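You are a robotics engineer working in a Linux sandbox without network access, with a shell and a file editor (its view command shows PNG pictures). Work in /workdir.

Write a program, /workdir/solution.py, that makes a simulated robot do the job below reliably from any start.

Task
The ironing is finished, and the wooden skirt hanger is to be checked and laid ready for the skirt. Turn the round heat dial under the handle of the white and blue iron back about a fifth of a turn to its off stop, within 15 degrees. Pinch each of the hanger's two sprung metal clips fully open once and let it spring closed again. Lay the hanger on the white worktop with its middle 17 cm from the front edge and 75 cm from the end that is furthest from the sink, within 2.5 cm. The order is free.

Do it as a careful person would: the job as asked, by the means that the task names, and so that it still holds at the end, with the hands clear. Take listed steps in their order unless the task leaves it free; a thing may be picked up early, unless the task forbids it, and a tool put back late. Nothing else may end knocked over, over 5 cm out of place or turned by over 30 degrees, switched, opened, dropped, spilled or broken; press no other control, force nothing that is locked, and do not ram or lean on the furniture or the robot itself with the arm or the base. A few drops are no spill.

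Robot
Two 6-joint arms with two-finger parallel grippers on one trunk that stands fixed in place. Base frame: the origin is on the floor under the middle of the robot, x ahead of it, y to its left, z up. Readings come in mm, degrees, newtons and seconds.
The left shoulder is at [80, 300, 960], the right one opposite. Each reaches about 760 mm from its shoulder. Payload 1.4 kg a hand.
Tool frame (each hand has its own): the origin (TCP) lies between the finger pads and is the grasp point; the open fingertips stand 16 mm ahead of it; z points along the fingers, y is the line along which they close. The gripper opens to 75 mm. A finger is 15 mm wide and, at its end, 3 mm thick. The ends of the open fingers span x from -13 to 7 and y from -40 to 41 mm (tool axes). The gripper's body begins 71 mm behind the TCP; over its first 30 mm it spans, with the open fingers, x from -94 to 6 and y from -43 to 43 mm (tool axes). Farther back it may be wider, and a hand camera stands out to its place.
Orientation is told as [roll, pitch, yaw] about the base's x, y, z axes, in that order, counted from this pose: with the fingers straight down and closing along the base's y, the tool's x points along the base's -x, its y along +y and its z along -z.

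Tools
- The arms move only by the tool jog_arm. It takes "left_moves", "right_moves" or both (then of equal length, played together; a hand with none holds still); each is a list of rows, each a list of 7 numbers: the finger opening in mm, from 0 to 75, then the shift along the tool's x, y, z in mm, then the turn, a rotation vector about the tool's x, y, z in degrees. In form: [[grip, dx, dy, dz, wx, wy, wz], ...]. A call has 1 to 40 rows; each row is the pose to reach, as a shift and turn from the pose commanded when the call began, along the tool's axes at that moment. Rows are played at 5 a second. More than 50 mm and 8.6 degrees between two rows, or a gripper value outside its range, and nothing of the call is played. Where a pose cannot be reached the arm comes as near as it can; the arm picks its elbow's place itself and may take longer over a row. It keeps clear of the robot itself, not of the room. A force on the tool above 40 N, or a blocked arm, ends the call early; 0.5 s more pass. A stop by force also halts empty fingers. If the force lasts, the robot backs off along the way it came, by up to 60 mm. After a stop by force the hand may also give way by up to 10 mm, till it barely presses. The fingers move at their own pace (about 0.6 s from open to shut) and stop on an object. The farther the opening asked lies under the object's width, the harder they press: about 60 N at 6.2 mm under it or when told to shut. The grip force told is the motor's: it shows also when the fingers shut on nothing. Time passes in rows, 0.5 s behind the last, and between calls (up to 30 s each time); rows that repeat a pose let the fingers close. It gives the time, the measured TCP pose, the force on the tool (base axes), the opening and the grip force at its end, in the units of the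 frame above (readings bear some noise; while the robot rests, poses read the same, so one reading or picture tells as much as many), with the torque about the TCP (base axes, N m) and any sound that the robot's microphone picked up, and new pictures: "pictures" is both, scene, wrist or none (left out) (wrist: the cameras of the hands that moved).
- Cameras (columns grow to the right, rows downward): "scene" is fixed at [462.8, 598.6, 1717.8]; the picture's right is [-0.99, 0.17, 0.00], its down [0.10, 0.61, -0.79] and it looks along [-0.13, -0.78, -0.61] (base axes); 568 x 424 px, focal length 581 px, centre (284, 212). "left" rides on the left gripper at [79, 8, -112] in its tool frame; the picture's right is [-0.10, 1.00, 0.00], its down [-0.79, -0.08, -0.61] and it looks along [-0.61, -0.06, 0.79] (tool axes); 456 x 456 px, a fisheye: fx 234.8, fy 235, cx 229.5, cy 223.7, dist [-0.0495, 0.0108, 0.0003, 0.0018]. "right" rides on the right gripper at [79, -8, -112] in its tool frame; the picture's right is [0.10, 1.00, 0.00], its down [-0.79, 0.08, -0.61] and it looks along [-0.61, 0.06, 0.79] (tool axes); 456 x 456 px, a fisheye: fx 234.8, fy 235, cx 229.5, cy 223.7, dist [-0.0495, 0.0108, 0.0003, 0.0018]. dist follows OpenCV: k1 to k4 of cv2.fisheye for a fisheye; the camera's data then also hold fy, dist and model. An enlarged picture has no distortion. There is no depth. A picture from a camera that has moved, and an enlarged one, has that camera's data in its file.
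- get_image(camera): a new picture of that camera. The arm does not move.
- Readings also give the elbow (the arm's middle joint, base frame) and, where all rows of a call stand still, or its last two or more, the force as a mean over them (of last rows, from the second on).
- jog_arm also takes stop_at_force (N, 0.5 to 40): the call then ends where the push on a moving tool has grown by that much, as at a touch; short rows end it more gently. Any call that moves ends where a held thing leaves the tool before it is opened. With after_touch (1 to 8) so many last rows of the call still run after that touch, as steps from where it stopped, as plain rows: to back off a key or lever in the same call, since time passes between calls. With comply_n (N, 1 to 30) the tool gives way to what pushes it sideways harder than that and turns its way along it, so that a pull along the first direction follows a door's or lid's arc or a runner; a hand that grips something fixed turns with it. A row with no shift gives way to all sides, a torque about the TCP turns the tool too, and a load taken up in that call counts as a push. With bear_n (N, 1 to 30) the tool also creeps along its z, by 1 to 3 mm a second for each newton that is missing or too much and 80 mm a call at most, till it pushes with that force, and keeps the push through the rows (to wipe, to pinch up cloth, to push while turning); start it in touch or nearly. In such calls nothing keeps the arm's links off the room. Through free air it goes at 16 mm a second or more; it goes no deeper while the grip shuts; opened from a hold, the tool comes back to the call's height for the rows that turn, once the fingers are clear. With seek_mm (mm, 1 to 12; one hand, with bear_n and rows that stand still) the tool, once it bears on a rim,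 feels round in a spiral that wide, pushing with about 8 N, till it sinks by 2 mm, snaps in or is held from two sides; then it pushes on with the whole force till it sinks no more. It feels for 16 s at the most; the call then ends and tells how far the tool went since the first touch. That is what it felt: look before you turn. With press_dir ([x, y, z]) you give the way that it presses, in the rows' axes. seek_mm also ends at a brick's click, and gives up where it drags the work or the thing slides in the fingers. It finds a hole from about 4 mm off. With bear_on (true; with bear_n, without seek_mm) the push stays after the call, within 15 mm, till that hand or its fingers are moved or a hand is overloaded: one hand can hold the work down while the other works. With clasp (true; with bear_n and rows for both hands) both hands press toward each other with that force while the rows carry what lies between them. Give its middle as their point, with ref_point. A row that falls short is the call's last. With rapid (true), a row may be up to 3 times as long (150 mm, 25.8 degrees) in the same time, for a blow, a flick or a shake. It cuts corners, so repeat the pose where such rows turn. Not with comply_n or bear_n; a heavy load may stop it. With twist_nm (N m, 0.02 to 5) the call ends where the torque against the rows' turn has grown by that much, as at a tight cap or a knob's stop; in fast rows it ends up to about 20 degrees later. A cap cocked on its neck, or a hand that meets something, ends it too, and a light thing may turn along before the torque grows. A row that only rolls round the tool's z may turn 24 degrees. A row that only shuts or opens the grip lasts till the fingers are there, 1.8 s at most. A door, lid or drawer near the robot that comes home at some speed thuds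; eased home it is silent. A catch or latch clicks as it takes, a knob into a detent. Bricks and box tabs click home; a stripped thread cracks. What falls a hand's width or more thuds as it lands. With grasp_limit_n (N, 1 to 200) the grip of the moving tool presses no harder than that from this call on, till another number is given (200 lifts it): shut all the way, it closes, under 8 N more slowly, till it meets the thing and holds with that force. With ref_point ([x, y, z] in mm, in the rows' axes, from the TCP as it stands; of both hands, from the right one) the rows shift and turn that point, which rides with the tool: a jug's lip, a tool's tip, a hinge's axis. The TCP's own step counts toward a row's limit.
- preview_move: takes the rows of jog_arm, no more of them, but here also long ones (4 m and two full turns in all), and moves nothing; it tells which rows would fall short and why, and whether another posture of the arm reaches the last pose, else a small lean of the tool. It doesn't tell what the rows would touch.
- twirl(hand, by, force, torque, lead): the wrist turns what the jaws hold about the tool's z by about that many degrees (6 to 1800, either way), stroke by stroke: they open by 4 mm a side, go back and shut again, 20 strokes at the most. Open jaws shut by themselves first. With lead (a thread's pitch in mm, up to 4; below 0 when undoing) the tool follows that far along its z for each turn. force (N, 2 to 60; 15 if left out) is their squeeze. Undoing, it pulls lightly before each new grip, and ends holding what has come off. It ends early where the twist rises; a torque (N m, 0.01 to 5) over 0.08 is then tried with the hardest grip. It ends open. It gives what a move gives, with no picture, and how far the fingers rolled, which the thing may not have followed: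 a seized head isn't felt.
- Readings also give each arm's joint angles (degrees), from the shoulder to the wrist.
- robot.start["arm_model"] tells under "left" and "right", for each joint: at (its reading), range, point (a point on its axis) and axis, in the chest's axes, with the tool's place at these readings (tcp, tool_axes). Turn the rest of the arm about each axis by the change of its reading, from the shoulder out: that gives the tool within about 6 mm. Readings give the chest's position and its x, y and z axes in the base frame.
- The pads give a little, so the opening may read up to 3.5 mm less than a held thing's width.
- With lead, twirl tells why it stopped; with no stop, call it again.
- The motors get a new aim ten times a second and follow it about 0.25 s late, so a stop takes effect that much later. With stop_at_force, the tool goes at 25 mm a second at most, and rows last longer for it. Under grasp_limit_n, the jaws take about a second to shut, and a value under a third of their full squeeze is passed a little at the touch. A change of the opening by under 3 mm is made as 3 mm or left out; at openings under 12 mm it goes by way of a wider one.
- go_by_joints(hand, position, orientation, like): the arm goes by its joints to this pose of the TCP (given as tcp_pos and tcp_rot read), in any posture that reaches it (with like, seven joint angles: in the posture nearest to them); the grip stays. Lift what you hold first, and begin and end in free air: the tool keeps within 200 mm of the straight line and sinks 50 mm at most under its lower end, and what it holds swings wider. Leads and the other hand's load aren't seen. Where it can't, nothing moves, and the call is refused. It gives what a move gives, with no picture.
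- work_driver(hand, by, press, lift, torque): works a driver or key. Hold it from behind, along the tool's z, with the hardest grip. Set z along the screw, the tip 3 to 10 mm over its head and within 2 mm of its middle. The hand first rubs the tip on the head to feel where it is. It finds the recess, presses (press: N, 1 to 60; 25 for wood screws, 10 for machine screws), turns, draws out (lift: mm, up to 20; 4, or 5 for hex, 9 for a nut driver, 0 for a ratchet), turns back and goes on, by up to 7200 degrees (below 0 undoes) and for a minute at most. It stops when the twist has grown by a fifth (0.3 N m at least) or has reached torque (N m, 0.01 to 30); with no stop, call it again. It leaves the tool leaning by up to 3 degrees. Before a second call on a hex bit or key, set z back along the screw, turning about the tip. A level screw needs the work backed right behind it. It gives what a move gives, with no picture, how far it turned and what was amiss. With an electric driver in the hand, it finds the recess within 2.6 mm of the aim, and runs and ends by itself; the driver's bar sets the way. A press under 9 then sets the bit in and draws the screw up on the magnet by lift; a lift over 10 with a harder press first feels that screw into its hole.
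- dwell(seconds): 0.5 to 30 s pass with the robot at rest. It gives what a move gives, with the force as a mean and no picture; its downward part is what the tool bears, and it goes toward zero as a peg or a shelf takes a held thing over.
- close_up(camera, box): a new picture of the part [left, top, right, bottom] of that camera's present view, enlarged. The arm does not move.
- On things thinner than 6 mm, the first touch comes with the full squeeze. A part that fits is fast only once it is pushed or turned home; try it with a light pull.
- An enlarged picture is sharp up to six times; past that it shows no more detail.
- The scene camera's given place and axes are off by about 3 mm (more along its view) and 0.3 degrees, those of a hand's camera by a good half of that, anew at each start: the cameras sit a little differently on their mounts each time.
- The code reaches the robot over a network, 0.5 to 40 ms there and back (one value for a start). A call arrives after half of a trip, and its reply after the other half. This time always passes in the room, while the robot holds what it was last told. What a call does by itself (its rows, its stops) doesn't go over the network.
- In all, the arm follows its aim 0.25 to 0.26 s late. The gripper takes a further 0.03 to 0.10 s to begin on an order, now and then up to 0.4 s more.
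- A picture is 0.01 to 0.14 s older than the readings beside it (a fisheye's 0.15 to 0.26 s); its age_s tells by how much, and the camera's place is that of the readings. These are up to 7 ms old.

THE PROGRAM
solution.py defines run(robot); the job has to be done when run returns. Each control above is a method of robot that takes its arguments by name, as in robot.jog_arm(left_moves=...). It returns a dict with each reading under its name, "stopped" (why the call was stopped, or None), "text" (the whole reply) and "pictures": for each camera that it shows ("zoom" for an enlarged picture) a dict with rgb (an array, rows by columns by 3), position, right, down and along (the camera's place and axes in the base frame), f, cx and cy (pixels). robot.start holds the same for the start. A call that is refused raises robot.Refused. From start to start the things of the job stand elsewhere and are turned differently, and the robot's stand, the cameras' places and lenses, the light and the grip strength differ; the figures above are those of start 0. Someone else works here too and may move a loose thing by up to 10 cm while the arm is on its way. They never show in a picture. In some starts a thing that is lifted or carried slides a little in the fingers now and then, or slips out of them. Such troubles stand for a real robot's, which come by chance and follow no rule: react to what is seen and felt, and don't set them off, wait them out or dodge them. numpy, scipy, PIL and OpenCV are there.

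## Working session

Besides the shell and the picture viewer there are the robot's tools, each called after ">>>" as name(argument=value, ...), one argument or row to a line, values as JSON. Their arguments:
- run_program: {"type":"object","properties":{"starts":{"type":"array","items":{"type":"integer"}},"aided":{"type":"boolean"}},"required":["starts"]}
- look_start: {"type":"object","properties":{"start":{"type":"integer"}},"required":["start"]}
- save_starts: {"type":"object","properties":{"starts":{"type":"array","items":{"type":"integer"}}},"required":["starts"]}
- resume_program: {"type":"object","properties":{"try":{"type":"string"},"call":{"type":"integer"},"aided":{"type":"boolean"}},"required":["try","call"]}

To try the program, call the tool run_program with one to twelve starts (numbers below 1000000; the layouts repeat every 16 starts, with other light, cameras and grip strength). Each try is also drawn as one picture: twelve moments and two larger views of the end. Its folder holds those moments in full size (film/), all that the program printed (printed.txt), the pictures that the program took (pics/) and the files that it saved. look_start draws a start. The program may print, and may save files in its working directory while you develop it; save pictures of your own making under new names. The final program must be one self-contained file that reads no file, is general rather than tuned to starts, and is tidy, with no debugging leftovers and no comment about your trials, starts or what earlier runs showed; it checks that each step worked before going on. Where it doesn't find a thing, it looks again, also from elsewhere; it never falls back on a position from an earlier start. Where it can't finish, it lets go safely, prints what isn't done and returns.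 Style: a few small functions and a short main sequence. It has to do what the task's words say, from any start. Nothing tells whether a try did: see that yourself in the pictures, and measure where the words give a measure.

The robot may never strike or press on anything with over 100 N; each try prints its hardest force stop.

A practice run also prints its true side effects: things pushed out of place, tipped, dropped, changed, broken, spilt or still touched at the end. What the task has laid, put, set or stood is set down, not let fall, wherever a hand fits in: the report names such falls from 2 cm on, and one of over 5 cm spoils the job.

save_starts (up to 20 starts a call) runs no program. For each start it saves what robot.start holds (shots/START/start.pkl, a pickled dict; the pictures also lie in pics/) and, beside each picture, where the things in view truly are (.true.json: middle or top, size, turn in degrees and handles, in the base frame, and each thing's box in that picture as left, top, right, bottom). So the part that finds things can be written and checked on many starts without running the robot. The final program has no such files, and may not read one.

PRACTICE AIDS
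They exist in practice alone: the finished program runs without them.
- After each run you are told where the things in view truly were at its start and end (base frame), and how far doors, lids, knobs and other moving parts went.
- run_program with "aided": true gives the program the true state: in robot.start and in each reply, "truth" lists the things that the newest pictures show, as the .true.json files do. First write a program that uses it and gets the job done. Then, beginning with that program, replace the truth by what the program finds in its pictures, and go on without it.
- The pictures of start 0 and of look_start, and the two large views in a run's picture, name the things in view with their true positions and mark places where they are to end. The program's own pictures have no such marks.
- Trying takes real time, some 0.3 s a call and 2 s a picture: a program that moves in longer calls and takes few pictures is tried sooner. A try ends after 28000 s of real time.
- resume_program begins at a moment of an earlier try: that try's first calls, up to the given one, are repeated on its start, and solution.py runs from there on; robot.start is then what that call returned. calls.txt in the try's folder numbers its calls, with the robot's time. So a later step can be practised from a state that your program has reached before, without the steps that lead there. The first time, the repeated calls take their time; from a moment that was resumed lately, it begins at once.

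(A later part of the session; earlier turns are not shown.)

```bash
cd /workdir && cat src/30* src/32* src/40* src/42*
```

```text
# ---------------------------------------------------------------- the iron
# Its frame: the origin is the middle of the dial's face; seen from the handle, x points to
# the right, y up to the iron's tip and z out of the dial. It stands on its heel.

IRON_LEAN = 9.0                             # degrees by which the dial faces downward
DIAL_HEIGHT = 108.3
TANK_SEEN = np.array([-18.9, 16.3, -20.6])   # middle of the blue tank as it shows from the side
BUTTON = np.array([0.0, 55.5, 71.0])        # middle of the blue steam button on the handle


def blueness(pic):
    r, g, b = channels(pic)
    return (np.minimum(g, b) - r) / (np.maximum(g, b) + 15) * (b > 0.8 * g)


def iron_axes(yaw):
    return spin(yaw * Z) @ np.column_stack([X, Z, -Y]) @ spin(IRON_LEAN * X)


def find_iron(pic):
    """The iron's frame from the blue tank and button in a scene picture, or None."""
    parts = blobs(blueness(pic) > 0.13, 8)
    if len(parts) < 2:
        return None
    offsets = [iron_axes(0) @ point for point in (TANK_SEEN, BUTTON)]
    tank, button = (on_plane(pic, part.mean(0), (TOP + DIAL_HEIGHT + offset[2]) * Z)
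                    for part, offset in zip(parts, offsets))
    seen, known = button - tank, offsets[1] - offsets[0]
    if abs(np.linalg.norm(seen) - np.linalg.norm(known)) > 20:
        return None
    yaw = np.degrees(np.arctan2(seen[1], seen[0]) - np.arctan2(known[1], known[0]))
    return tank - spin(yaw * Z) @ offsets[0], iron_axes(yaw)


MARKS = np.array([[-0.5, 53.6, 67.8], [-27.1, 113.3, -39.8], [-34.3, -70.4, -19.5]])   # button; tank's near corners
DISC, DISC_THICK, RIB_HIGH = 23.9, 2.5, 7.1  # radius and thickness of the dial; height of its rib
RISE = 17.0                                 # degrees by which the fingers come from above
NIB = np.array([-5.0, 3.0, 16.0])           # the corner of the shut fingers that works the rib (tool axes)
STAND_OFF = [-55, 35, 12]                   # with the nib here, the hand's camera sees the whole dial


def landmarks(pic, dial, iron):
    """Pixels of the steam button and the tank's two near corners in a hand picture."""
    parts = blobs(blueness(pic) > 0.13, 100)
    if len(parts) < 2:
        return None
    flat = [(on_plane(pic, part, dial - 15 * iron[:, 2], iron[:, 2]) - dial) @ iron for part in parts[:4]]
    button = int(np.argmax([f.mean(0) @ [1, 1, 0] for f in flat]))
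    tank, flat = (np.vstack([v for k, v in enumerate(values[:4]) if k != button]) for values in (parts, flat))
    reach = flat @ np.transpose([unit([-0.5, 1, 0]), unit([-1, -1, 0])])
    weights = np.exp(reach - reach.max(0))
    return np.vstack([parts[button].mean(0), (weights / weights.sum(0)).T @ tank])


def rim_pixels(pic, dial, iron):
    """Pixels on the dial's outline against the blue tank, and the height of each over its face."""
    radial = spin(np.arange(0, 360, 4)[:, None] * Z) @ X @ iron.T
    height = np.where(radial @ (pic["position"] - dial) > 0, -DISC_THICK, 0)
    steps = DISC + np.linspace(-4, 4, 81)
    pixels = project(pic, dial + radial[:, None] * steps[:, None] + height[:, None, None] * iron[:, 2])
    blue = sample(blueness(pic), pixels)
    good = (blue[:, :8].max(1) < 0.05) & (blue[:, -8:].min(1) > 0.13)
    edge = gaussian_filter1d(np.minimum(blue, 0.25), 2, order=1).argmax(1)
    return pixels[np.arange(len(edge)), edge][good], height[good]


def fit_iron(view, marks, dial, iron, zoom=None):
    """The iron's frame that best explains the landmarks and, if given, an enlarged dial; and the misfit."""
    pixels, height = rim_pixels(zoom, dial, iron) if zoom else (np.zeros((0, 2)), np.zeros(0))

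    def misfit(v):
        origin, axes = dial + v[:3], spin(v[3:]) @ iron
        rim = (on_plane(zoom or view, pixels, origin + height[:, None] * axes[:, 2], axes[:, 2]) - origin) @ axes
        return np.r_[((project(view, origin + MARKS @ axes.T) - marks) / [[1], [1], [2]]).ravel(),
                     np.hypot(rim[:, 0], rim[:, 1]) - DISC, v[3:] / 5]
    fit = least_squares(misfit, np.zeros(6), loss="soft_l1")
    DBG.fit = pixels, fit.fun
    return dial + fit.x[:3], spin(fit.x[3:]) @ iron, abs(fit.fun[:6]).max()


def dial_angle(zoom, dial, iron):
    """Degrees that the dial stands from off, by its red mark; None if that is hidden."""
    r, g, b = channels(zoom)
    for part in blobs(r > 1.6 * np.maximum(g, b) + 10, 30):
        x, y, _ = (on_plane(zoom, part.mean(0), dial + RIB_HIGH * iron[:, 2], iron[:, 2]) - dial) @ iron
        if 10 < np.hypot(x, y) < 20:
            return np.degrees(np.arctan2(y, -x))
    return None


def see_dial(robot, dial, iron):
    """The iron's frame and the dial's angle, from the right hand's camera."""
    view = picture(robot, "right")
    marks = landmarks(view, dial, iron)
    if marks is None:
        raise Trouble("the hand camera does not show the iron")
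    dial, iron, _ = fit_iron(view, marks, dial, iron)
    zoom = enlarge(robot, "right", view, dial + 35 * np.vstack([iron.T[:2], -iron.T[:2]]))
    dial, iron, misfit = fit_iron(view, marks, dial, iron, zoom)
    if misfit > 4:
        raise Trouble("the hand camera does not show the iron clearly")
    return dial, iron, dial_angle(zoom, dial, iron)


def stylus_axes(iron, slant=39, rise=RISE):
    """Tool axes that reach in under the handle with the fingers' sloping edge along the dial."""
    return iron @ spin(-rise * Z) @ spin(slant * Y) @ np.column_stack([Z, -Y, X])


def nib_of(arm, dial, iron):
    return (arm.pos + arm.rot @ NIB - dial) @ iron


def move_nib(arm, dial, iron, places, **how):
    """Take the nib through places of the iron's frame. The wrist's readings lean, the arm's shifts do not."""
    upright = iron_axes(np.degrees(np.arctan2(iron[1, 0], iron[0, 0])))
    rot = stylus_axes(iron)
    now = (arm.pos + rot @ NIB - dial) @ iron
    arm.slide(arm.pos + (np.array(places) - now) @ upright.T, rot, **how)


def touch_face(robot, arm, dial, iron):
    """Rest the nib on the dial's face; gives how high the camera then takes it to be."""
    for height, touching in ((9, False), (-5, True)):
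        move_nib(arm, dial, iron, [-13, -13, height], step=3 if touching else 8, touching=touching)
        dial, iron, _ = see_dial(robot, dial, iron)
        DBG.dial(arm, dial, iron, _)
    face = nib_of(arm, dial, iron)[2]
    move_nib(arm, dial, iron, [[-20, -13, 13], [-45, 0, 15], STAND_OFF], step=8, touching=True)
    return face


def stroke_dial(robot, arm, dial, iron, angle, height, follow):
    """Set the nib over the rib's red end, `height` mm off the dial's face, and press that end round.

    The arm is soft: it makes its force by aiming `follow` mm and more beyond the rib."""
    fingers, push = spin(-RISE * Z), spin(-min(38, 10 + 0.5 * angle) * Z) @ -Y
    start = spin(-angle * Z) @ [-21, 4, height] + fingers @ [4, 8, 0]
    for place in (start + [-17, 6, 3], start, start, start):
        move_nib(arm, dial, iron, place, step=6)
        DBG.say('read', nib_of(arm, dial, iron) - start, 'lag', (arm.pos - arm.pose(arm.aim)[0]) @ iron)
        dial, iron, _ = see_dial(robot, dial, iron)
        DBG.dial(arm, dial, iron, _, start)
        if np.all(abs(nib_of(arm, dial, iron) - start) < [2.5, 4, 1.5]):
            break
    way = start + np.cumsum([fingers @ [0, -14, 0], 30 * push, [0, -follow, 0]], axis=0)
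    move_nib(arm, dial, iron, way, step=3, touching=True)
    DBG.stroke(arm, dial, iron)
    move_nib(arm, dial, iron, [nib_of(arm, dial, iron) + [0, 10, 0], [-35, 25, 11]], step=5, touching=True)


def dial_to_off(robot, arm, dial, iron):
    """Turn the dial of the iron in this frame to off with the shut fingers."""
    arm.fingers(0)
    outside = arm.goal(dial + iron @ [-115, 45, 70], stylus_axes(iron, slant=50, rise=27))
    arm.travel(outside)
    dial, iron, angle = see_dial(robot, dial, iron)
    DBG.dial(arm, dial, iron, angle)
    face = None
    for height, follow in ((3, 20), (3, 35), (2, 35), (4, 40), (None, None)):
        move_nib(arm, dial, iron, STAND_OFF)
        dial, iron, angle = see_dial(robot, dial, iron)
        DBG.dial(arm, dial, iron, angle)
        if angle is None or angle < 4 or height is None:
            break
        if face is None:
            face = touch_face(robot, arm, dial, iron)
        stroke_dial(robot, arm, dial, iron, angle, face + height, follow)
    arm.swing(outside)
    arm.travel(FOLDED)
    if angle is None or angle > 10:
        raise Trouble("the dial was not seen at its off stop")


# -------------------------------------------------------------- the hanger
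# Its frame: the origin is the middle of the bar, y points to the hook and z out of the
# side that carries the clips' levers.

CLIP_AT, BAR_HEIGHT = 110.0, TOP + 6
MIDDLE = 7.0                                # from the bar's axis to the middle of the whole hanger
# Places along the bar where bare wood begins or ends, their heights over its top face, and their weights.
WHOLE_BAR = np.array([[-170, -150, -121, -99, 99, 121, 150, 170],
                      [-1, -1, 4, 4, 4, 4, -1, -1], [1, -2, 4, -4, 4, -4, 2, -1]])
NEAR_END = np.array([[20, 99, 121, 150, 170], [0, 6, 6, 0, 0], [-1, 4, -4, 2, -1]])


def middle(hanger):
    return hanger[0] + MIDDLE * hanger[1][:, 1]


def plan_view(pic, centre, along, half, normal=Z, step=1.5):
    """A grid on a plane, how far its colour stands out as a wooden stripe, and its brightness."""
    a, b = (np.arange(-h, h, step) for h in half)
    grid = centre + a[:, None, None] * np.cross(normal, along) + b[None, :, None] * along
    pixels = project(pic, grid)
    r, g, b = channels(pic)
    wood = sample((r - b) * (g > 0.55 * r), pixels)
    return grid, cv2.morphologyEx(wood, cv2.MORPH_TOPHAT, np.ones((31, 31))), sample(r, pixels)


def match_bar(pic, point, along, pattern):
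    """Slide a pattern of wood and clips along a stripe: the best score and the bar's middle there."""
    _, wood, light = plan_view(pic, point, along, (60, 400))
    wood, light, at = wood[37:44].mean(0), light[37:44].mean(0), np.arange(-400, 400, 1.5)
    total = 1.5 * np.cumsum((np.clip(wood / np.percentile(wood[abs(at) < 40], 75), 0, 1) - 0.5) * (light > 45))
    eye, shifts = pic["position"] - point, np.arange(-160, 160, 0.5)
    seen = eye @ along + (shifts[:, None] + pattern[0] - eye @ along) / (1 - pattern[1] / eye[2])
    scores = np.interp(seen, at + 0.75, total) @ pattern[2]
    return scores.max(), point + shifts[scores.argmax()] * along


def find_bar(pic, near, along, half, pattern):
    """The frame of the bar that best fits a pattern, sought around a point and pointing about `along`; and its score."""
    grid, wood, _ = plan_view(pic, np.r_[near[:2], BAR_HEIGHT + 5], along, half)
    best = 0, None
    for part in blobs(wood > 22, 250)[:8]:
        points = grid[tuple(part.astype(int).T[::-1])]
        spread, ways = np.linalg.eigh(np.cov(points.T))
        if spread[2] > 18 ** 2 and spread[1] < 11 ** 2:
            way = ways[:, 2] * np.sign(ways[:, 2] @ along)
            score, centre = match_bar(pic, points.mean(0), way, pattern)
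            DBG.scores.append(round(score))
            if score > best[0]:
                best = score, (centre - 5 * Z, np.column_stack([way, np.cross(Z, way), Z]))
    return best


def find_hanger(pic):
    """The frame of the hanger lying on the worktop, from a scene picture; or None."""
    score, bar = find_bar(pic, 500 * X - 100 * Y, X, (480, 360), WHOLE_BAR)
    if score < 120:
        return None
    centre, axes = bar
    detail = [abs(np.diff(plan_view(pic, centre + 34 * side * axes[:, 1], axes[:, 0], (15, 25))[2])).mean()
              for side in (1, -1)]
    DBG.detail = detail
    return centre, axes @ spin(180 * Z * (detail[1] > detail[0]))


def refind_hanger(pic, hanger, end):
    """The hanger's frame from the picture of a hand that hovers over one end of it; or None."""
    centre, axes = hanger
    score, bar = find_bar(pic, centre + 55 * end * axes[:, 0], end * axes[:, 0], (75, 75), NEAR_END)
    return (bar[0], bar[1] * [end, end, 1]) if score > 40 else None


def refind_held(pic, hanger, clip, sights):
    """The frame of the hanger in the other hand, from the end of its bar as seen from the hook's side.

    Adds the line of sight to that end to the earlier ones, which give its distance."""
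    centre, axes = hanger
    end = np.array([149, -6, 0]) * clip
    grid, wood, _ = plan_view(pic, centre + axes @ (end - 35 * clip * X), axes[:, 0], (60, 85), axes[:, 1], 1.0)
    parts = blobs(wood > 22, 400)
    if not parts:
        raise Trouble("the hand camera does not show the held bar")
    x, y, z = ((grid[tuple(parts[0].astype(int).T[::-1])] - centre) @ axes).T
    tip = clip * np.percentile(clip * x, 99.5)
    near = abs(x - tip) < 75
    slope, height = np.polyfit(x[near] - tip, z[near], 1)
    sights.append((pic["position"], unit(centre + axes @ [tip, y[0], height] - pic["position"])))
    seen = crossing(sights, centre + axes @ end)
    DBG.held((seen - centre) @ axes - end, slope)
    if abs(slope) > 0.3 or np.linalg.norm(seen - centre - axes @ end) > 50:
        raise Trouble("the bar has shifted in the fingers")
    axes = axes @ spin(-np.degrees(np.arctan(slope)) * Y)
    return seen - axes @ end, axes


# ------------------------------------------------------------- the worktop

FROM_EDGE, FROM_END = 153.0, 750.0
TOP_THICK = 40.0


def steps_across(image, pic, starts, way, offsets):
    """How sharply an image rises at each offset along `way`: the median over lines from several starts."""
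    values = sample(image, project(pic, starts[:, None] + offsets[:, None] * way))
    return np.median(gaussian_filter1d(values, 3, order=1, mode="nearest"), 0)


def find_worktop(pic):
    """The corner of the worktop's front edge and far end, and its inward and sinkward directions; or None."""
    r, g, _ = channels(pic, 0.5)
    offsets, ways = np.arange(240.0, 480), spin(np.arange(-4, 4.1, 0.25)[:, None] * Z)
    rises = np.array([steps_across(g, pic, TOP * Z + np.arange(-400, 150, 5)[:, None] * way[:, 1], way[:, 0], offsets)
                      for way in ways])
    k, at = np.unravel_index(rises.argmax(), rises.shape)
    inward, sinkward, _ = ways[k].T
    eye = pic["position"]
    # From in front of the worktop, the step is the lower edge of its front face.
    edge = offsets[at] + max(0, offsets[at] - eye @ inward) * TOP_THICK / (eye[2] - TOP)
    offsets = np.arange(-950.0, -400)
    starts = TOP * Z + (edge + np.arange(20, 120, 2))[:, None] * inward
    wall = -steps_across((r - g) / (r + 10), pic, starts, sinkward, offsets)
    DBG.top = rises.max(), np.sort(rises.max(0)[abs(np.arange(240) - at) > 12])[-1], wall.max() * 1000, np.sort(wall[abs(np.arange(550) - wall.argmax()) > 20])[-1] * 1000
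    if rises.max() < 4 or wall.max() < 0.002:
        return None
    return edge * inward + offsets[wall.argmax()] * sinkward + TOP * Z, inward, sinkward
```

```bash
cd /workdir && cat src/45* src/50* dev/mk.sh dev/sum.sh; ls runs | tail -20
```

```text
# --------------------------------------------------- handling the hanger

GRIP_AT = 38.0                              # from the bar's middle to where it is gripped
HOLD_HEIGHT, HOLD_ROLL = 44.0, 50.0         # how the left hand offers the clips to the right one
APPROACH = (95, 50), (67, 25), (40, 0)      # how far back and aside from a clip the right hand looks at it


def lying(point, yaw):
    """The frame of a hanger that lies with its middle at a point and its hook to the right."""
    axes = spin((180 + yaw) * Z)
    return np.r_[point[:2], BAR_HEIGHT] - MIDDLE * axes[:, 1], axes


def grip_pose(hanger, grip, rise=0.0):
    """The tool's pose on the bar with its tip level with the bar's underside, or some way above.

    A grip names the end of the bar (+1 or -1) that the hand leans to, and by how many degrees."""
    (centre, axes), (end, lean) = hanger, grip
    rot = np.diag([end, -end, -1]) @ spin(-lean * Y)
    return centre + axes @ [end * GRIP_AT, 0, -6 - (rot @ [7, 0, 16])[2]] + rise * Z, axes @ rot


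def choose_grip(arm, hangers):
    """A grip with which the arm can hold the hanger in all these frames, or None."""
    def merit(grip):
        return min(8, *(arm.slack(*grip_pose(hanger, grip, rise)) for hanger in hangers for rise in (0, 70)))
    grip = max(((end, lean) for end in (1, -1) for lean in (20, 25, 15, 30, 10, 0)), key=merit)
    return grip if merit(grip) > 2 else None


def touch_down(arm, hanger, grip):
    """Lower the hand to its place on the lying bar, till the worktop lightly stops it."""
    for rise in range(-10, -45, -7):
        pos, rot = grip_pose(hanger, grip, rise)
        arm.slide(pos, rot, step=4, touching=True)
        DBG.at(arm, grip_pose(hanger, grip)[0], 'down')
        if arm.pos[2] - pos[2] > 8:
            break


def take(robot, arm, hanger, grip):
    """Grip and lift the hanger, looking again on the way down; gives how far from `hanger` the hand found it."""
    arm.fingers(50)
    arm.travel(arm.goal(*grip_pose(hanger, grip, 70)))
    found = hanger
    for rise in (35, 15):
        found = refind_hanger(picture(robot, arm.side), found, grip[0])
        DBG.bar(arm, found, hanger)
        if found is None or np.linalg.norm(found[0] - hanger[0]) > 55:
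            raise Trouble("the hanger is no longer where it was seen")
        arm.slide(*grip_pose(found, grip, rise))
    touch_down(arm, found, grip)
    arm.fingers(0)
    arm.slide(*grip_pose(found, grip, 30), step=6, touching=True)
    DBG.at(arm, grip_pose(found, grip, 30)[0], 'lift')
    if not arm.holding():
        raise Trouble("the fingers did not get the bar")
    return np.clip(found[0] - hanger[0], -25, 25)


def lay(arm, hanger, grip):
    """Carry the hanger low over the worktop, set it down in a frame and let go."""
    arm.slide(*grip_pose(hanger, grip, 30))
    arm.slide(*grip_pose(hanger, grip, 14), step=6)
    touch_down(arm, hanger, grip)
    arm.fingers(45)
    arm.slide(*grip_pose(hanger, grip, 70), step=10, touching=True)


def pinch_pose(hanger, clip, back=0.0, aside=0.0):
    """The tool's pose with one finger over a clip's lever and the other under the bar, or some way off.

    It slants toward the robot, and tilts so that the pad bears on the lever's very end."""
    centre, axes = hanger
    rot = axes @ spin(-10 * X) @ spin(-15 * Z) @ np.column_stack([X, Z, -Y])
    return centre + axes @ [clip * CLIP_AT + 5, 0, 4] - rot @ [aside, 0, back], rot


def pinch(robot, arm, hanger, clip):
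    """Pinch a clip of the held hanger open and let it spring shut.

    Fully open, it thuds against its stop and keeps the fingers farther apart than the bare bar."""
    deeper = 0
    for _ in range(3):
        sights = []
        for back, aside in APPROACH:
            arm.slide(*pinch_pose(hanger, clip, back, aside))
            hanger = refind_held(picture(robot, arm.side), hanger, clip, sights)
        arm.slide(*pinch_pose(hanger, clip, 36), step=6)
        arm.slide(*pinch_pose(hanger, clip, -deeper), step=6, touching=True)
        DBG.pinch(arm, hanger, clip, deeper, 0)
        width = arm.fingers(0)
        opened = arm.heard_thud and 14 < width < 22
        DBG.pinch(arm, hanger, clip, deeper, 1)
        arm.fingers(46)
        arm.slide(*pinch_pose(hanger, clip, 90), touching=True)
        if opened:
            return
        deeper += 12 if width <= 14 else -8
    raise Trouble("a clip was not pinched fully open")


# ----------------------------------------------------------------- the job

class Job:
    """The three steps. Each may be begun anew after trouble, and goes on from what it then sees."""

    def __init__(self, robot):
        self.robot, self.left, self.right = robot, Arm(robot, "left"), Arm(robot, "right")
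        self.worktop, self.clips = None, [-1, 1]

    def views(self, from_hands):
        """Pictures of the worktop: from the scene camera with the arms ever farther aside, then from each hand."""
        self.left.travel(ASIDE["left"])
        yield picture(self.robot, "scene")
        self.right.travel(ASIDE["right"])
        yield picture(self.robot, "scene")
        for arm, y in ((self.right, -220), (self.left, 100))[:2 * from_hands]:
            arm.travel(arm.goal(np.array([380, y, TOP + 220]), np.diag([-1, 1, -1]) @ spin(-25 * Y)))
            pic = picture(self.robot, arm.side)
            arm.travel(ASIDE[arm.side])
            yield pic

    def look_for(self, finder, name, from_hands=True):
        for pic in self.views(from_hands):
            found = finder(pic)
            if found is not None:
                return found
        raise Trouble(f"the {name} was not found")

    def on_worktop(self, from_edge, from_end):
        """The point of the worktop at these distances from its front edge and its far end."""
        if self.worktop is None:
            self.right.travel(ASIDE["right"])
            self.worktop = self.look_for(find_worktop, "worktop", from_hands=False)
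            DBG.worktop(self.worktop)
        corner, inward, sinkward = self.worktop
        return corner + from_edge * inward + from_end * sinkward

    def goal(self):
        """The hanger's frame in its place, with the bar in line with the left arm."""
        point = self.on_worktop(FROM_EDGE, FROM_END)
        x, y, _ = point - self.left.points[0]
        return lying(point, np.degrees(np.arctan2(y, x)))

    def between_arms(self, yaw):
        """The hanger's frame where both arms reach it."""
        return lying([self.on_worktop(90, FROM_END)[0], -40], yaw)

    def fetch(self, frames):
        """Get the hanger into the left hand, which is to bring it to these frames; the right one passes it over if need be."""
        hanger = self.look_for(find_hanger, "hanger")
        if choose_grip(self.left, [hanger, *frames]) is None:
            over = self.between_arms(-10)
            grip = choose_grip(self.right, [hanger, over])
            if grip is not None:
                take(self.robot, self.right, hanger, grip)
                lay(self.right, over, grip)
                self.right.travel(FOLDED)
                hanger = self.look_for(find_hanger, "hanger")
        grip = choose_grip(self.left, [hanger, *frames])
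        DBG.say('fetch', hanger[0], hanger[1][:, 0], grip)
        if grip is None:
            raise Trouble("the hanger is out of reach")
        return grip, take(self.robot, self.left, hanger, grip)

    def turn_dial(self):
        dial_to_off(self.robot, self.right, *self.look_for(find_iron, "iron"))

    def pinch_clips(self):
        """The left hand holds the hanger with its hook side raised, the right one pinches."""
        if not self.clips:
            return
        goal, level = self.goal(), self.between_arms(-30)
        held = level[0] + HOLD_HEIGHT * Z, level[1] @ spin(HOLD_ROLL * X)
        grip, offset = self.fetch([level, held, goal])
        self.left.slide(*grip_pose(level, grip, 30))
        self.left.slide(*grip_pose(held, grip))
        try:
            self.right.fingers(46)
            self.right.travel(self.right.goal(*pinch_pose(held, self.clips[0], *APPROACH[0])))
            while self.clips:
                pinch(self.robot, self.right, held, self.clips[0])
                self.clips.pop(0)
        finally:
            withdraw(self.right)
            self.left.slide(*grip_pose(level, grip, 30))
            lay(self.left, (goal[0] + offset, goal[1]), grip)

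    def place_hanger(self):
        goal = self.goal()
        for tries_left in (2, 1, 0):
            miss = np.linalg.norm(middle(self.look_for(find_hanger, "hanger", from_hands=False)) - middle(goal))
            DBG.say('miss %.1f' % miss)
            if miss < (6 if tries_left else 10):
                return
            if tries_left:
                grip, offset = self.fetch([goal])
                lay(self.left, (goal[0] + offset, goal[1]), grip)
        raise Trouble(f"the hanger lies {miss:.0f} mm off its place")


def withdraw(arm):
    """Set down and let go of what the hand holds, draw it back along its fingers and fold the arm."""
    with suppress(Trouble):
        if arm.holding():
            arm.slide(np.r_[arm.pos[:2], TOP + 10], step=4, touching=True)
    with suppress(Trouble):
        if arm.width > arm.grip + 3:
            arm.fingers(46)
        if arm.pos[2] < TOP + 190 and abs(arm.q - FOLDED)[1:].max() > 5:
            arm.slide(arm.pos - 50 * arm.rot[:, 2], touching=True)
    with suppress(Trouble):
        arm.travel(FOLDED)


def run(robot):
    job = Job(robot)
    steps = {"turn the iron's dial off": job.turn_dial,
             "pinch both clips": job.pinch_clips,
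             "lay the hanger in its place": job.place_hanger}
    for name, step in steps.items():
        for _ in range(5):
            try:
                step()
                break
            except (Trouble, robot.Refused) as trouble:
                print(f"Trouble in the step '{name}': {trouble}")
                withdraw(job.right)
                withdraw(job.left)
        else:
            print(f"NOT DONE: {name}")
#!/bin/bash
# usage: dev/mk.sh < run_part   (assembles solution.py from src parts + stdin)
cd /workdir; cat $(ls src/[0-8]*.py) - > solution.py; python3 -m py_compile solution.py
#!/bin/bash
# summary of a run's debug logs: dev/sum.sh 020 [pattern]
for d in /workdir/runs/$1_*; do echo "== $d"; grep "${2:-stroke\|pinch\|Trouble\|miss\|TEXT\|NOT}" $d/dbg.txt | sed 's/array//; s/  */ /g' | cut -c1-${3:-150}; done
017_start4
017_start9
018_start0
018_start15
018_start2
018_start4
019_start0
019_start15
019_start3
019_start6
020_start0
020_start15
020_start2
020_start4
021_start15
021_start17
021_start18
021_start2
021_start30
021_start31
```

```bash
cd /workdir && dev/mk.sh </dev/null && wc -l solution.py
```

```text
811 solution.py
```

>>> run_program(
  starts=[35,37,38,39,40,41],
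)

```text
start 35: the program ran to its end; ended at 300 s after 165 calls; force stops 0; side effects: none; picture: runs/022_start35/film.png
truly, at the start (base frame, mm): steam iron heat dial middle [625.0, -521.0, 1018.0], turned to 70.0 degrees (shut 0.0, open 270.0); skirt hanger left clip middle [601.0, -115.0, 923.0], turned to -0.0 degrees (shut 0.0, open 22.0); skirt hanger right clip middle [381.0, -115.0, 923.0], turned to -0.0 degrees (shut 0.0, open 22.0); skirt hanger middle [491.0, -136.0, 916.0], turned -180.0 degrees; white worktop top [530.0, -100.0, 910.0], turned -180.0 degrees; washer programme dial middle [349.0, 220.0, 754.0], turned to 0.0 degrees (shut 0.0, open 300.0); washer start button middle [355.0, 423.0, 730.0], slid to -0.0 (shut 0.0, open 3.0); washer extra rinse button middle [355.0, 467.0, 730.0], slid to -0.0 (shut 0.0, open 3.0); washer spin speed button middle [355.0, 511.0, 730.0], slid to -0.0 (shut 0.0, open 3.0); bucket handle middle [399.0, 31.0, 666.0], turned to -0.0 degrees (shut 0.0, open 200.0); detergent drawer middle [417.0, 660.0, 736.0], slid to 0.0 (shut 0.0, open 150.0); bucket middle [452.0, -45.0, 601.0], turned -180.0 degrees; steam iron middle [619.0, -519.0, 1035.0], turned 160.0 degrees
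truly, at the end (base frame, mm): steam iron heat dial middle [625.0, -521.0, 1018.0], turned to 0.0 degrees (shut 0.0, open 270.0); skirt hanger left clip middle [641.0, 67.0, 923.0], turned to -0.0 degrees (shut 0.0, open 22.0); skirt hanger right clip middle [442.0, 160.0, 923.0], turned to -0.0 degrees (shut 0.0, open 22.0); skirt hanger middle [533.0, 95.0, 916.0], turned 155.0 degrees; white worktop top [530.0, -100.0, 910.0], turned -180.0 degrees; washer spin speed button middle [355.0, 511.0, 730.0], slid to -0.0 (shut 0.0, open 3.0); washer extra rinse button middle [355.0, 467.0, 730.0], slid to -0.0 (shut 0.0, open 3.0); washer start button middle [355.0, 423.0, 730.0], slid to -0.0 (shut 0.0, open 3.0); detergent drawer middle [417.0, 660.0, 736.0], slid to 0.0 (shut 0.0, open 150.0); steam iron middle [619.0, -519.0, 1035.0], turned 160.0 degrees; washer programme dial middle [349.0, 220.0, 754.0], turned to 0.0 degrees (shut 0.0, open 300.0)
truly, parts that move: steam iron heat dial turns from 0 (shut) to 270 (open) degrees: 70 at the start, -0 to 70 on the way, 0 at the end; skirt hanger left clip turns from 0 (shut) to 22 (open) degrees: -0 at the start, -0 to 22 on the way, -0 at the end; skirt hanger right clip turns from 0 (shut) to 22 (open) degrees: -0 at the start, -0 to 22 on the way, -0 at the end; washer programme dial turns from 0 (shut) to 300 (open) degrees: 0 at the start, 0 to 0 on the way, 0 at the end; washer start button slides from 0 (shut) to 3 (open) mm: -0 at the start, -0 to -0 on the way, -0 at the end; washer extra rinse button slides from 0 (shut) to 3 (open) mm: -0 at the start, -0 to -0 on the way, -0 at the end; washer spin speed button slides from 0 (shut) to 3 (open) mm: -0 at the start, -0 to -0 on the way, -0 at the end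; bucket handle turns from 0 (shut) to 200 (open) degrees: -0 at the start, -0 to -0 on the way, -0 at the end
Trouble in the step 'lay the hanger in its place': the hanger is no longer where it was seen

start 37: the program ran to its end; ended at 289 s after 163 calls; force stops 0; side effects: none; picture: runs/022_start37/film.png
truly, at the start (base frame, mm): steam iron heat dial middle [625.0, -521.0, 1018.0], turned to 70.0 degrees (shut 0.0, open 270.0); skirt hanger left clip middle [619.0, -260.0, 923.0], turned to -0.0 degrees (shut 0.0, open 22.0); skirt hanger right clip middle [399.0, -263.0, 923.0], turned to -0.0 degrees (shut 0.0, open 22.0); skirt hanger middle [510.0, -282.0, 916.0], turned -179.0 degrees; white worktop top [530.0, -100.0, 910.0], turned -180.0 degrees; washer programme dial middle [349.0, 220.0, 754.0], turned to 0.0 degrees (shut 0.0, open 300.0); washer start button middle [355.0, 423.0, 730.0], slid to -0.0 (shut 0.0, open 3.0); washer extra rinse button middle [355.0, 467.0, 730.0], slid to -0.0 (shut 0.0, open 3.0); washer spin speed button middle [355.0, 511.0, 730.0], slid to -0.0 (shut 0.0, open 3.0); bucket handle middle [399.0, 31.0, 666.0], turned to -0.0 degrees (shut 0.0, open 200.0); boiler mains switch middle [261.0, -637.0, 1101.0], turned to 10.0 degrees (shut -10.0, open 10.0); detergent drawer middle [417.0, 660.0, 736.0], slid to 0.0 (shut 0.0, open 150.0); bucket middle [452.0, -45.0, 601.0], turned -180.0 degrees; steam iron middle [619.0, -519.0, 1035.0], turned 160.0 degrees
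truly, at the end (base frame, mm): steam iron heat dial middle [625.0, -521.0, 1018.0], turned to 0.0 degrees (shut 0.0, open 270.0); skirt hanger left clip middle [643.0, 80.0, 923.0], turned to -0.0 degrees (shut 0.0, open 22.0); skirt hanger right clip middle [437.0, 159.0, 923.0], turned to -0.0 degrees (shut 0.0, open 22.0); skirt hanger middle [532.0, 100.0, 916.0], turned 159.0 degrees; white worktop top [530.0, -100.0, 910.0], turned -180.0 degrees; washer extra rinse button middle [355.0, 467.0, 730.0], slid to -0.0 (shut 0.0, open 3.0); washer spin speed button middle [355.0, 511.0, 730.0], slid to -0.0 (shut 0.0, open 3.0); washer start button middle [355.0, 423.0, 730.0], slid to -0.0 (shut 0.0, open 3.0); detergent drawer middle [417.0, 660.0, 736.0], slid to 0.0 (shut 0.0, open 150.0); washer programme dial middle [349.0, 220.0, 754.0], turned to 0.0 degrees (shut 0.0, open 300.0); steam iron middle [619.0, -519.0, 1035.0], turned 160.0 degrees
truly, parts that move: steam iron heat dial turns from 0 (shut) to 270 (open) degrees: 70 at the start, -0 to 70 on the way, 0 at the end; skirt hanger left clip turns from 0 (shut) to 22 (open) degrees: -0 at the start, -0 to 22 on the way, -0 at the end; skirt hanger right clip turns from 0 (shut) to 22 (open) degrees: -0 at the start, -0 to 22 on the way, -0 at the end; washer programme dial turns from 0 (shut) to 300 (open) degrees: 0 at the start, 0 to 0 on the way, 0 at the end; washer start button slides from 0 (shut) to 3 (open) mm: -0 at the start, -0 to -0 on the way, -0 at the end; washer extra rinse button slides from 0 (shut) to 3 (open) mm: -0 at the start, -0 to -0 on the way, -0 at the end; washer spin speed button slides from 0 (shut) to 3 (open) mm: -0 at the start, -0 to -0 on the way, -0 at the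 end; bucket handle turns from 0 (shut) to 200 (open) degrees: -0 at the start, -0 to -0 on the way, -0 at the end

start 38: the program ran to its end; ended at 197 s after 105 calls; force stops 0; side effects: none; picture: runs/022_start38/film.png
truly, at the start (base frame, mm): steam iron heat dial middle [575.0, -571.0, 1018.0], turned to 70.0 degrees (shut 0.0, open 270.0); skirt hanger left clip middle [562.0, -155.0, 923.0], turned to -0.0 degrees (shut 0.0, open 22.0); skirt hanger right clip middle [342.0, -155.0, 923.0], turned to -0.0 degrees (shut 0.0, open 22.0); skirt hanger middle [452.0, -176.0, 916.0], turned -180.0 degrees; white worktop top [480.0, -150.0, 910.0], turned -180.0 degrees; washer programme dial middle [299.0, 170.0, 754.0], turned to 0.0 degrees (shut 0.0, open 300.0); washer start button middle [305.0, 373.0, 730.0], slid to -0.0 (shut 0.0, open 3.0); washer extra rinse button middle [305.0, 417.0, 730.0], slid to -0.0 (shut 0.0, open 3.0); washer spin speed button middle [305.0, 461.0, 730.0], slid to -0.0 (shut 0.0, open 3.0); steam iron middle [569.0, -569.0, 1035.0], turned 160.0 degrees; detergent drawer middle [367.0, 610.0, 736.0], slid to 0.0 (shut 0.0, open 150.0); steam iron cord middle [621.0, -638.0, 918.0]; handkerchief middle [718.0, 422.0, 918.0], its own corners [[817.0, 533.0, 919.0], [610.0, 518.0, 918.0], [619.0, 311.0, 918.0], [826.0, 324.0, 918.0]], 100% lying open
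truly, at the end (base frame, mm): steam iron heat dial middle [575.0, -571.0, 1018.0], turned to 0.0 degrees (shut 0.0, open 270.0); skirt hanger left clip middle [594.0, 24.0, 923.0], turned to -0.0 degrees (shut 0.0, open 22.0); skirt hanger right clip middle [403.0, 132.0, 923.0], turned to -0.0 degrees (shut 0.0, open 22.0); skirt hanger middle [488.0, 60.0, 916.0], turned 151.0 degrees; white worktop top [480.0, -150.0, 910.0], turned -180.0 degrees; washer spin speed button middle [305.0, 461.0, 730.0], slid to -0.0 (shut 0.0, open 3.0); washer extra rinse button middle [305.0, 417.0, 730.0], slid to -0.0 (shut 0.0, open 3.0); washer start button middle [305.0, 373.0, 730.0], slid to -0.0 (shut 0.0, open 3.0); detergent drawer middle [367.0, 610.0, 736.0], slid to 0.0 (shut 0.0, open 150.0); steam iron middle [569.0, -569.0, 1035.0], turned 160.0 degrees; boiler mains switch middle [211.0, -687.0, 1101.0], turned to 10.0 degrees (shut -10.0, open 10.0); washer programme dial middle [299.0, 170.0, 754.0], turned to 0.0 degrees (shut 0.0, open 300.0)
truly, parts that move: steam iron heat dial turns from 0 (shut) to 270 (open) degrees: 70 at the start, -0 to 70 on the way, 0 at the end; skirt hanger left clip turns from 0 (shut) to 22 (open) degrees: -0 at the start, -0 to 22 on the way, -0 at the end; skirt hanger right clip turns from 0 (shut) to 22 (open) degrees: -0 at the start, -0 to 22 on the way, -0 at the end; washer programme dial turns from 0 (shut) to 300 (open) degrees: 0 at the start, 0 to 0 on the way, 0 at the end; washer start button slides from 0 (shut) to 3 (open) mm: -0 at the start, -0 to -0 on the way, -0 at the end; washer extra rinse button slides from 0 (shut) to 3 (open) mm: -0 at the start, -0 to -0 on the way, -0 at the end; washer spin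 speed button slides from 0 (shut) to 3 (open) mm: -0 at the start, -0 to -0 on the way, -0 at the end; detergent drawer slides from 0 (shut) to 150 (open) mm: 0 at the start, 0 to 0 on the way, 0 at the end

start 39: the program ran to its end; ended at 283 s after 149 calls; force stops 0; side effects: none; picture: runs/022_start39/film.png
truly, at the start (base frame, mm): steam iron heat dial middle [575.0, -571.0, 1018.0], turned to 70.0 degrees (shut 0.0, open 270.0); skirt hanger left clip middle [595.0, -148.0, 923.0], turned to -0.0 degrees (shut 0.0, open 22.0); skirt hanger right clip middle [375.0, -148.0, 923.0], turned to -0.0 degrees (shut 0.0, open 22.0); skirt hanger middle [485.0, -169.0, 916.0], turned -180.0 degrees; white worktop top [480.0, -150.0, 910.0], turned -180.0 degrees; washer programme dial middle [299.0, 170.0, 754.0], turned to 0.0 degrees (shut 0.0, open 300.0); washer start button middle [305.0, 373.0, 730.0], slid to -0.0 (shut 0.0, open 3.0); washer extra rinse button middle [305.0, 417.0, 730.0], slid to -0.0 (shut 0.0, open 3.0); washer spin speed button middle [305.0, 461.0, 730.0], slid to -0.0 (shut 0.0, open 3.0); steam iron middle [569.0, -569.0, 1035.0], turned 160.0 degrees; detergent drawer middle [367.0, 610.0, 736.0], slid to 0.0 (shut 0.0, open 150.0); steam iron cord middle [621.0, -638.0, 918.0]; handkerchief middle [718.0, 422.0, 918.0], its own corners [[817.0, 533.0, 919.0], [610.0, 518.0, 918.0], [619.0, 311.0, 918.0], [826.0, 324.0, 918.0]], 100% lying open
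truly, at the end (base frame, mm): steam iron heat dial middle [575.0, -571.0, 1018.0], turned to 0.0 degrees (shut 0.0, open 270.0); skirt hanger left clip middle [586.0, 4.0, 923.0], turned to -0.0 degrees (shut 0.0, open 22.0); skirt hanger right clip middle [399.0, 119.0, 923.0], turned to -0.0 degrees (shut 0.0, open 22.0); skirt hanger middle [482.0, 44.0, 916.0], turned 148.0 degrees; white worktop top [480.0, -150.0, 910.0], turned -180.0 degrees; washer spin speed button middle [305.0, 461.0, 730.0], slid to -0.0 (shut 0.0, open 3.0); washer extra rinse button middle [305.0, 417.0, 730.0], slid to -0.0 (shut 0.0, open 3.0); washer start button middle [305.0, 373.0, 730.0], slid to -0.0 (shut 0.0, open 3.0); detergent drawer middle [367.0, 610.0, 736.0], slid to 0.0 (shut 0.0, open 150.0); steam iron middle [569.0, -569.0, 1035.0], turned 160.0 degrees; washer programme dial middle [299.0, 170.0, 754.0], turned to 0.0 degrees (shut 0.0, open 300.0)
truly, parts that move: steam iron heat dial turns from 0 (shut) to 270 (open) degrees: 70 at the start, -0 to 70 on the way, 0 at the end; skirt hanger left clip turns from 0 (shut) to 22 (open) degrees: -0 at the start, -0 to 22 on the way, -0 at the end; skirt hanger right clip turns from 0 (shut) to 22 (open) degrees: -0 at the start, -0 to 22 on the way, -0 at the end; washer programme dial turns from 0 (shut) to 300 (open) degrees: 0 at the start, 0 to 0 on the way, 0 at the end; washer start button slides from 0 (shut) to 3 (open) mm: -0 at the start, -0 to -0 on the way, -0 at the end; washer extra rinse button slides from 0 (shut) to 3 (open) mm: -0 at the start, -0 to -0 on the way, -0 at the end; washer spin speed button slides from 0 (shut) to 3 (open) mm: -0 at the start, -0 to -0 on the way, -0 at the end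; detergent drawer slides from 0 (shut) to 150 (open) mm: 0 at the start, 0 to 0 on the way, 0 at the end
Trouble in the step 'pinch both clips': the hanger is no longer where it was seen
Trouble in the step 'pinch both clips': the left arm stopped in row 8 (left hand): the held thing left the tool; the commanded pose is now the measured one

start 40: the program ran to its end; ended at 287 s after 153 calls; force stops 0; side effects: none; picture: runs/022_start40/film.png
truly, at the start (base frame, mm): steam iron heat dial middle [575.0, -571.0, 1018.0], turned to 70.0 degrees (shut 0.0, open 270.0); skirt hanger left clip middle [565.0, -177.0, 923.0], turned to -0.0 degrees (shut 0.0, open 22.0); skirt hanger right clip middle [345.0, -177.0, 923.0], turned to -0.0 degrees (shut 0.0, open 22.0); skirt hanger middle [455.0, -198.0, 916.0], turned -180.0 degrees; white worktop top [480.0, -150.0, 910.0], turned -180.0 degrees; washer programme dial middle [299.0, 170.0, 754.0], turned to 0.0 degrees (shut 0.0, open 300.0); washer start button middle [305.0, 373.0, 730.0], slid to -0.0 (shut 0.0, open 3.0); washer extra rinse button middle [305.0, 417.0, 730.0], slid to -0.0 (shut 0.0, open 3.0); washer spin speed button middle [305.0, 461.0, 730.0], slid to -0.0 (shut 0.0, open 3.0); steam iron middle [569.0, -569.0, 1035.0], turned 160.0 degrees; detergent drawer middle [367.0, 610.0, 736.0], slid to 0.0 (shut 0.0, open 150.0); steam iron cord middle [621.0, -638.0, 918.0]; handkerchief middle [718.0, 422.0, 918.0], its own corners [[817.0, 533.0, 919.0], [610.0, 518.0, 918.0], [619.0, 311.0, 918.0], [826.0, 324.0, 918.0]], 100% lying open
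truly, at the end (base frame, mm): steam iron heat dial middle [575.0, -571.0, 1018.0], turned to 0.0 degrees (shut 0.0, open 270.0); skirt hanger left clip middle [588.0, 5.0, 923.0], turned to -0.0 degrees (shut 0.0, open 22.0); skirt hanger right clip middle [402.0, 122.0, 923.0], turned to -0.0 degrees (shut 0.0, open 22.0); skirt hanger middle [484.0, 46.0, 916.0], turned 148.0 degrees; white worktop top [480.0, -150.0, 910.0], turned -180.0 degrees; washer spin speed button middle [305.0, 461.0, 730.0], slid to -0.0 (shut 0.0, open 3.0); washer extra rinse button middle [305.0, 417.0, 730.0], slid to -0.0 (shut 0.0, open 3.0); washer start button middle [305.0, 373.0, 730.0], slid to -0.0 (shut 0.0, open 3.0); detergent drawer middle [367.0, 610.0, 736.0], slid to 0.0 (shut 0.0, open 150.0); steam iron middle [569.0, -568.0, 1035.0], turned 160.0 degrees; boiler mains switch middle [211.0, -687.0, 1101.0], turned to 10.0 degrees (shut -10.0, open 10.0); washer programme dial middle [299.0, 170.0, 754.0], turned to 0.0 degrees (shut 0.0, open 300.0)
truly, parts that move: steam iron heat dial turns from 0 (shut) to 270 (open) degrees: 70 at the start, -0 to 70 on the way, 0 at the end; skirt hanger left clip turns from 0 (shut) to 22 (open) degrees: -0 at the start, -0 to 22 on the way, -0 at the end; skirt hanger right clip turns from 0 (shut) to 22 (open) degrees: -0 at the start, -0 to 22 on the way, -0 at the end; washer programme dial turns from 0 (shut) to 300 (open) degrees: 0 at the start, 0 to 0 on the way, 0 at the end; washer start button slides from 0 (shut) to 3 (open) mm: -0 at the start, -0 to -0 on the way, -0 at the end; washer extra rinse button slides from 0 (shut) to 3 (open) mm: -0 at the start, -0 to -0 on the way, -0 at the end; washer spin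 speed button slides from 0 (shut) to 3 (open) mm: -0 at the start, -0 to -0 on the way, -0 at the end; detergent drawer slides from 0 (shut) to 150 (open) mm: 0 at the start, 0 to 0 on the way, 0 at the end
Trouble in the step 'lay the hanger in its place': the hanger is no longer where it was seen

start 41: the program ran to its end; ended at 220 s after 116 calls; force stops 0; side effects: none; picture: runs/022_start41/film.png
truly, at the start (base frame, mm): steam iron heat dial middle [575.0, -521.0, 1018.0], turned to 70.0 degrees (shut 0.0, open 270.0); skirt hanger left clip middle [567.0, -176.0, 923.0], turned to -0.0 degrees (shut 0.0, open 22.0); skirt hanger right clip middle [347.0, -176.0, 923.0], turned to -0.0 degrees (shut 0.0, open 22.0); skirt hanger middle [457.0, -197.0, 916.0], turned -180.0 degrees; white worktop top [480.0, -100.0, 910.0], turned -180.0 degrees; boiler mains switch middle [211.0, -637.0, 1101.0], turned to 10.0 degrees (shut -10.0, open 10.0); washer programme dial middle [299.0, 220.0, 754.0], turned to 0.0 degrees (shut 0.0, open 300.0); washer start button middle [305.0, 423.0, 730.0], slid to -0.0 (shut 0.0, open 3.0); washer extra rinse button middle [305.0, 467.0, 730.0], slid to -0.0 (shut 0.0, open 3.0); steam iron middle [569.0, -519.0, 1035.0], turned 160.0 degrees; washer spin speed button middle [305.0, 511.0, 730.0], slid to -0.0 (shut 0.0, open 3.0); steam iron cord middle [621.0, -588.0, 918.0]
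truly, at the end (base frame, mm): steam iron heat dial middle [575.0, -521.0, 1018.0], turned to 0.0 degrees (shut 0.0, open 270.0); skirt hanger left clip middle [596.0, 84.0, 923.0], turned to -0.0 degrees (shut 0.0, open 22.0); skirt hanger right clip middle [394.0, 172.0, 923.0], turned to -0.0 degrees (shut 0.0, open 22.0); skirt hanger middle [487.0, 109.0, 916.0], turned 156.0 degrees; white worktop top [480.0, -100.0, 910.0], turned -180.0 degrees; washer spin speed button middle [305.0, 511.0, 730.0], slid to -0.0 (shut 0.0, open 3.0); washer extra rinse button middle [305.0, 467.0, 730.0], slid to -0.0 (shut 0.0, open 3.0); washer start button middle [305.0, 423.0, 730.0], slid to -0.0 (shut 0.0, open 3.0); boiler mains switch middle [211.0, -637.0, 1101.0], turned to 10.0 degrees (shut -10.0, open 10.0); detergent drawer middle [367.0, 660.0, 736.0], slid to 0.0 (shut 0.0, open 150.0); steam iron middle [569.0, -519.0, 1035.0], turned 160.0 degrees; washer programme dial middle [299.0, 220.0, 754.0], turned to 0.0 degrees (shut 0.0, open 300.0); steam iron cord middle [621.0, -588.0, 918.0]
truly, parts that move: steam iron heat dial turns from 0 (shut) to 270 (open) degrees: 70 at the start, -0 to 70 on the way, 0 at the end; skirt hanger left clip turns from 0 (shut) to 22 (open) degrees: -0 at the start, -0 to 22 on the way, -0 at the end; skirt hanger right clip turns from 0 (shut) to 22 (open) degrees: -0 at the start, -0 to 22 on the way, -0 at the end; boiler mains switch turns from -10 (shut) to 10 (open) degrees: 10 at the start, 10 to 10 on the way, 10 at the end; washer programme dial turns from 0 (shut) to 300 (open) degrees: 0 at the start, 0 to 0 on the way, 0 at the end; washer start button slides from 0 (shut) to 3 (open) mm: -0 at the start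, -0 to -0 on the way, -0 at the end; washer extra rinse button slides from 0 (shut) to 3 (open) mm: -0 at the start, -0 to -0 on the way, -0 at the end; washer spin speed button slides from 0 (shut) to 3 (open) mm: -0 at the start, -0 to -0 on the way, -0 at the end
Trouble in the step 'pinch both clips': the hanger is no longer where it was seen
```

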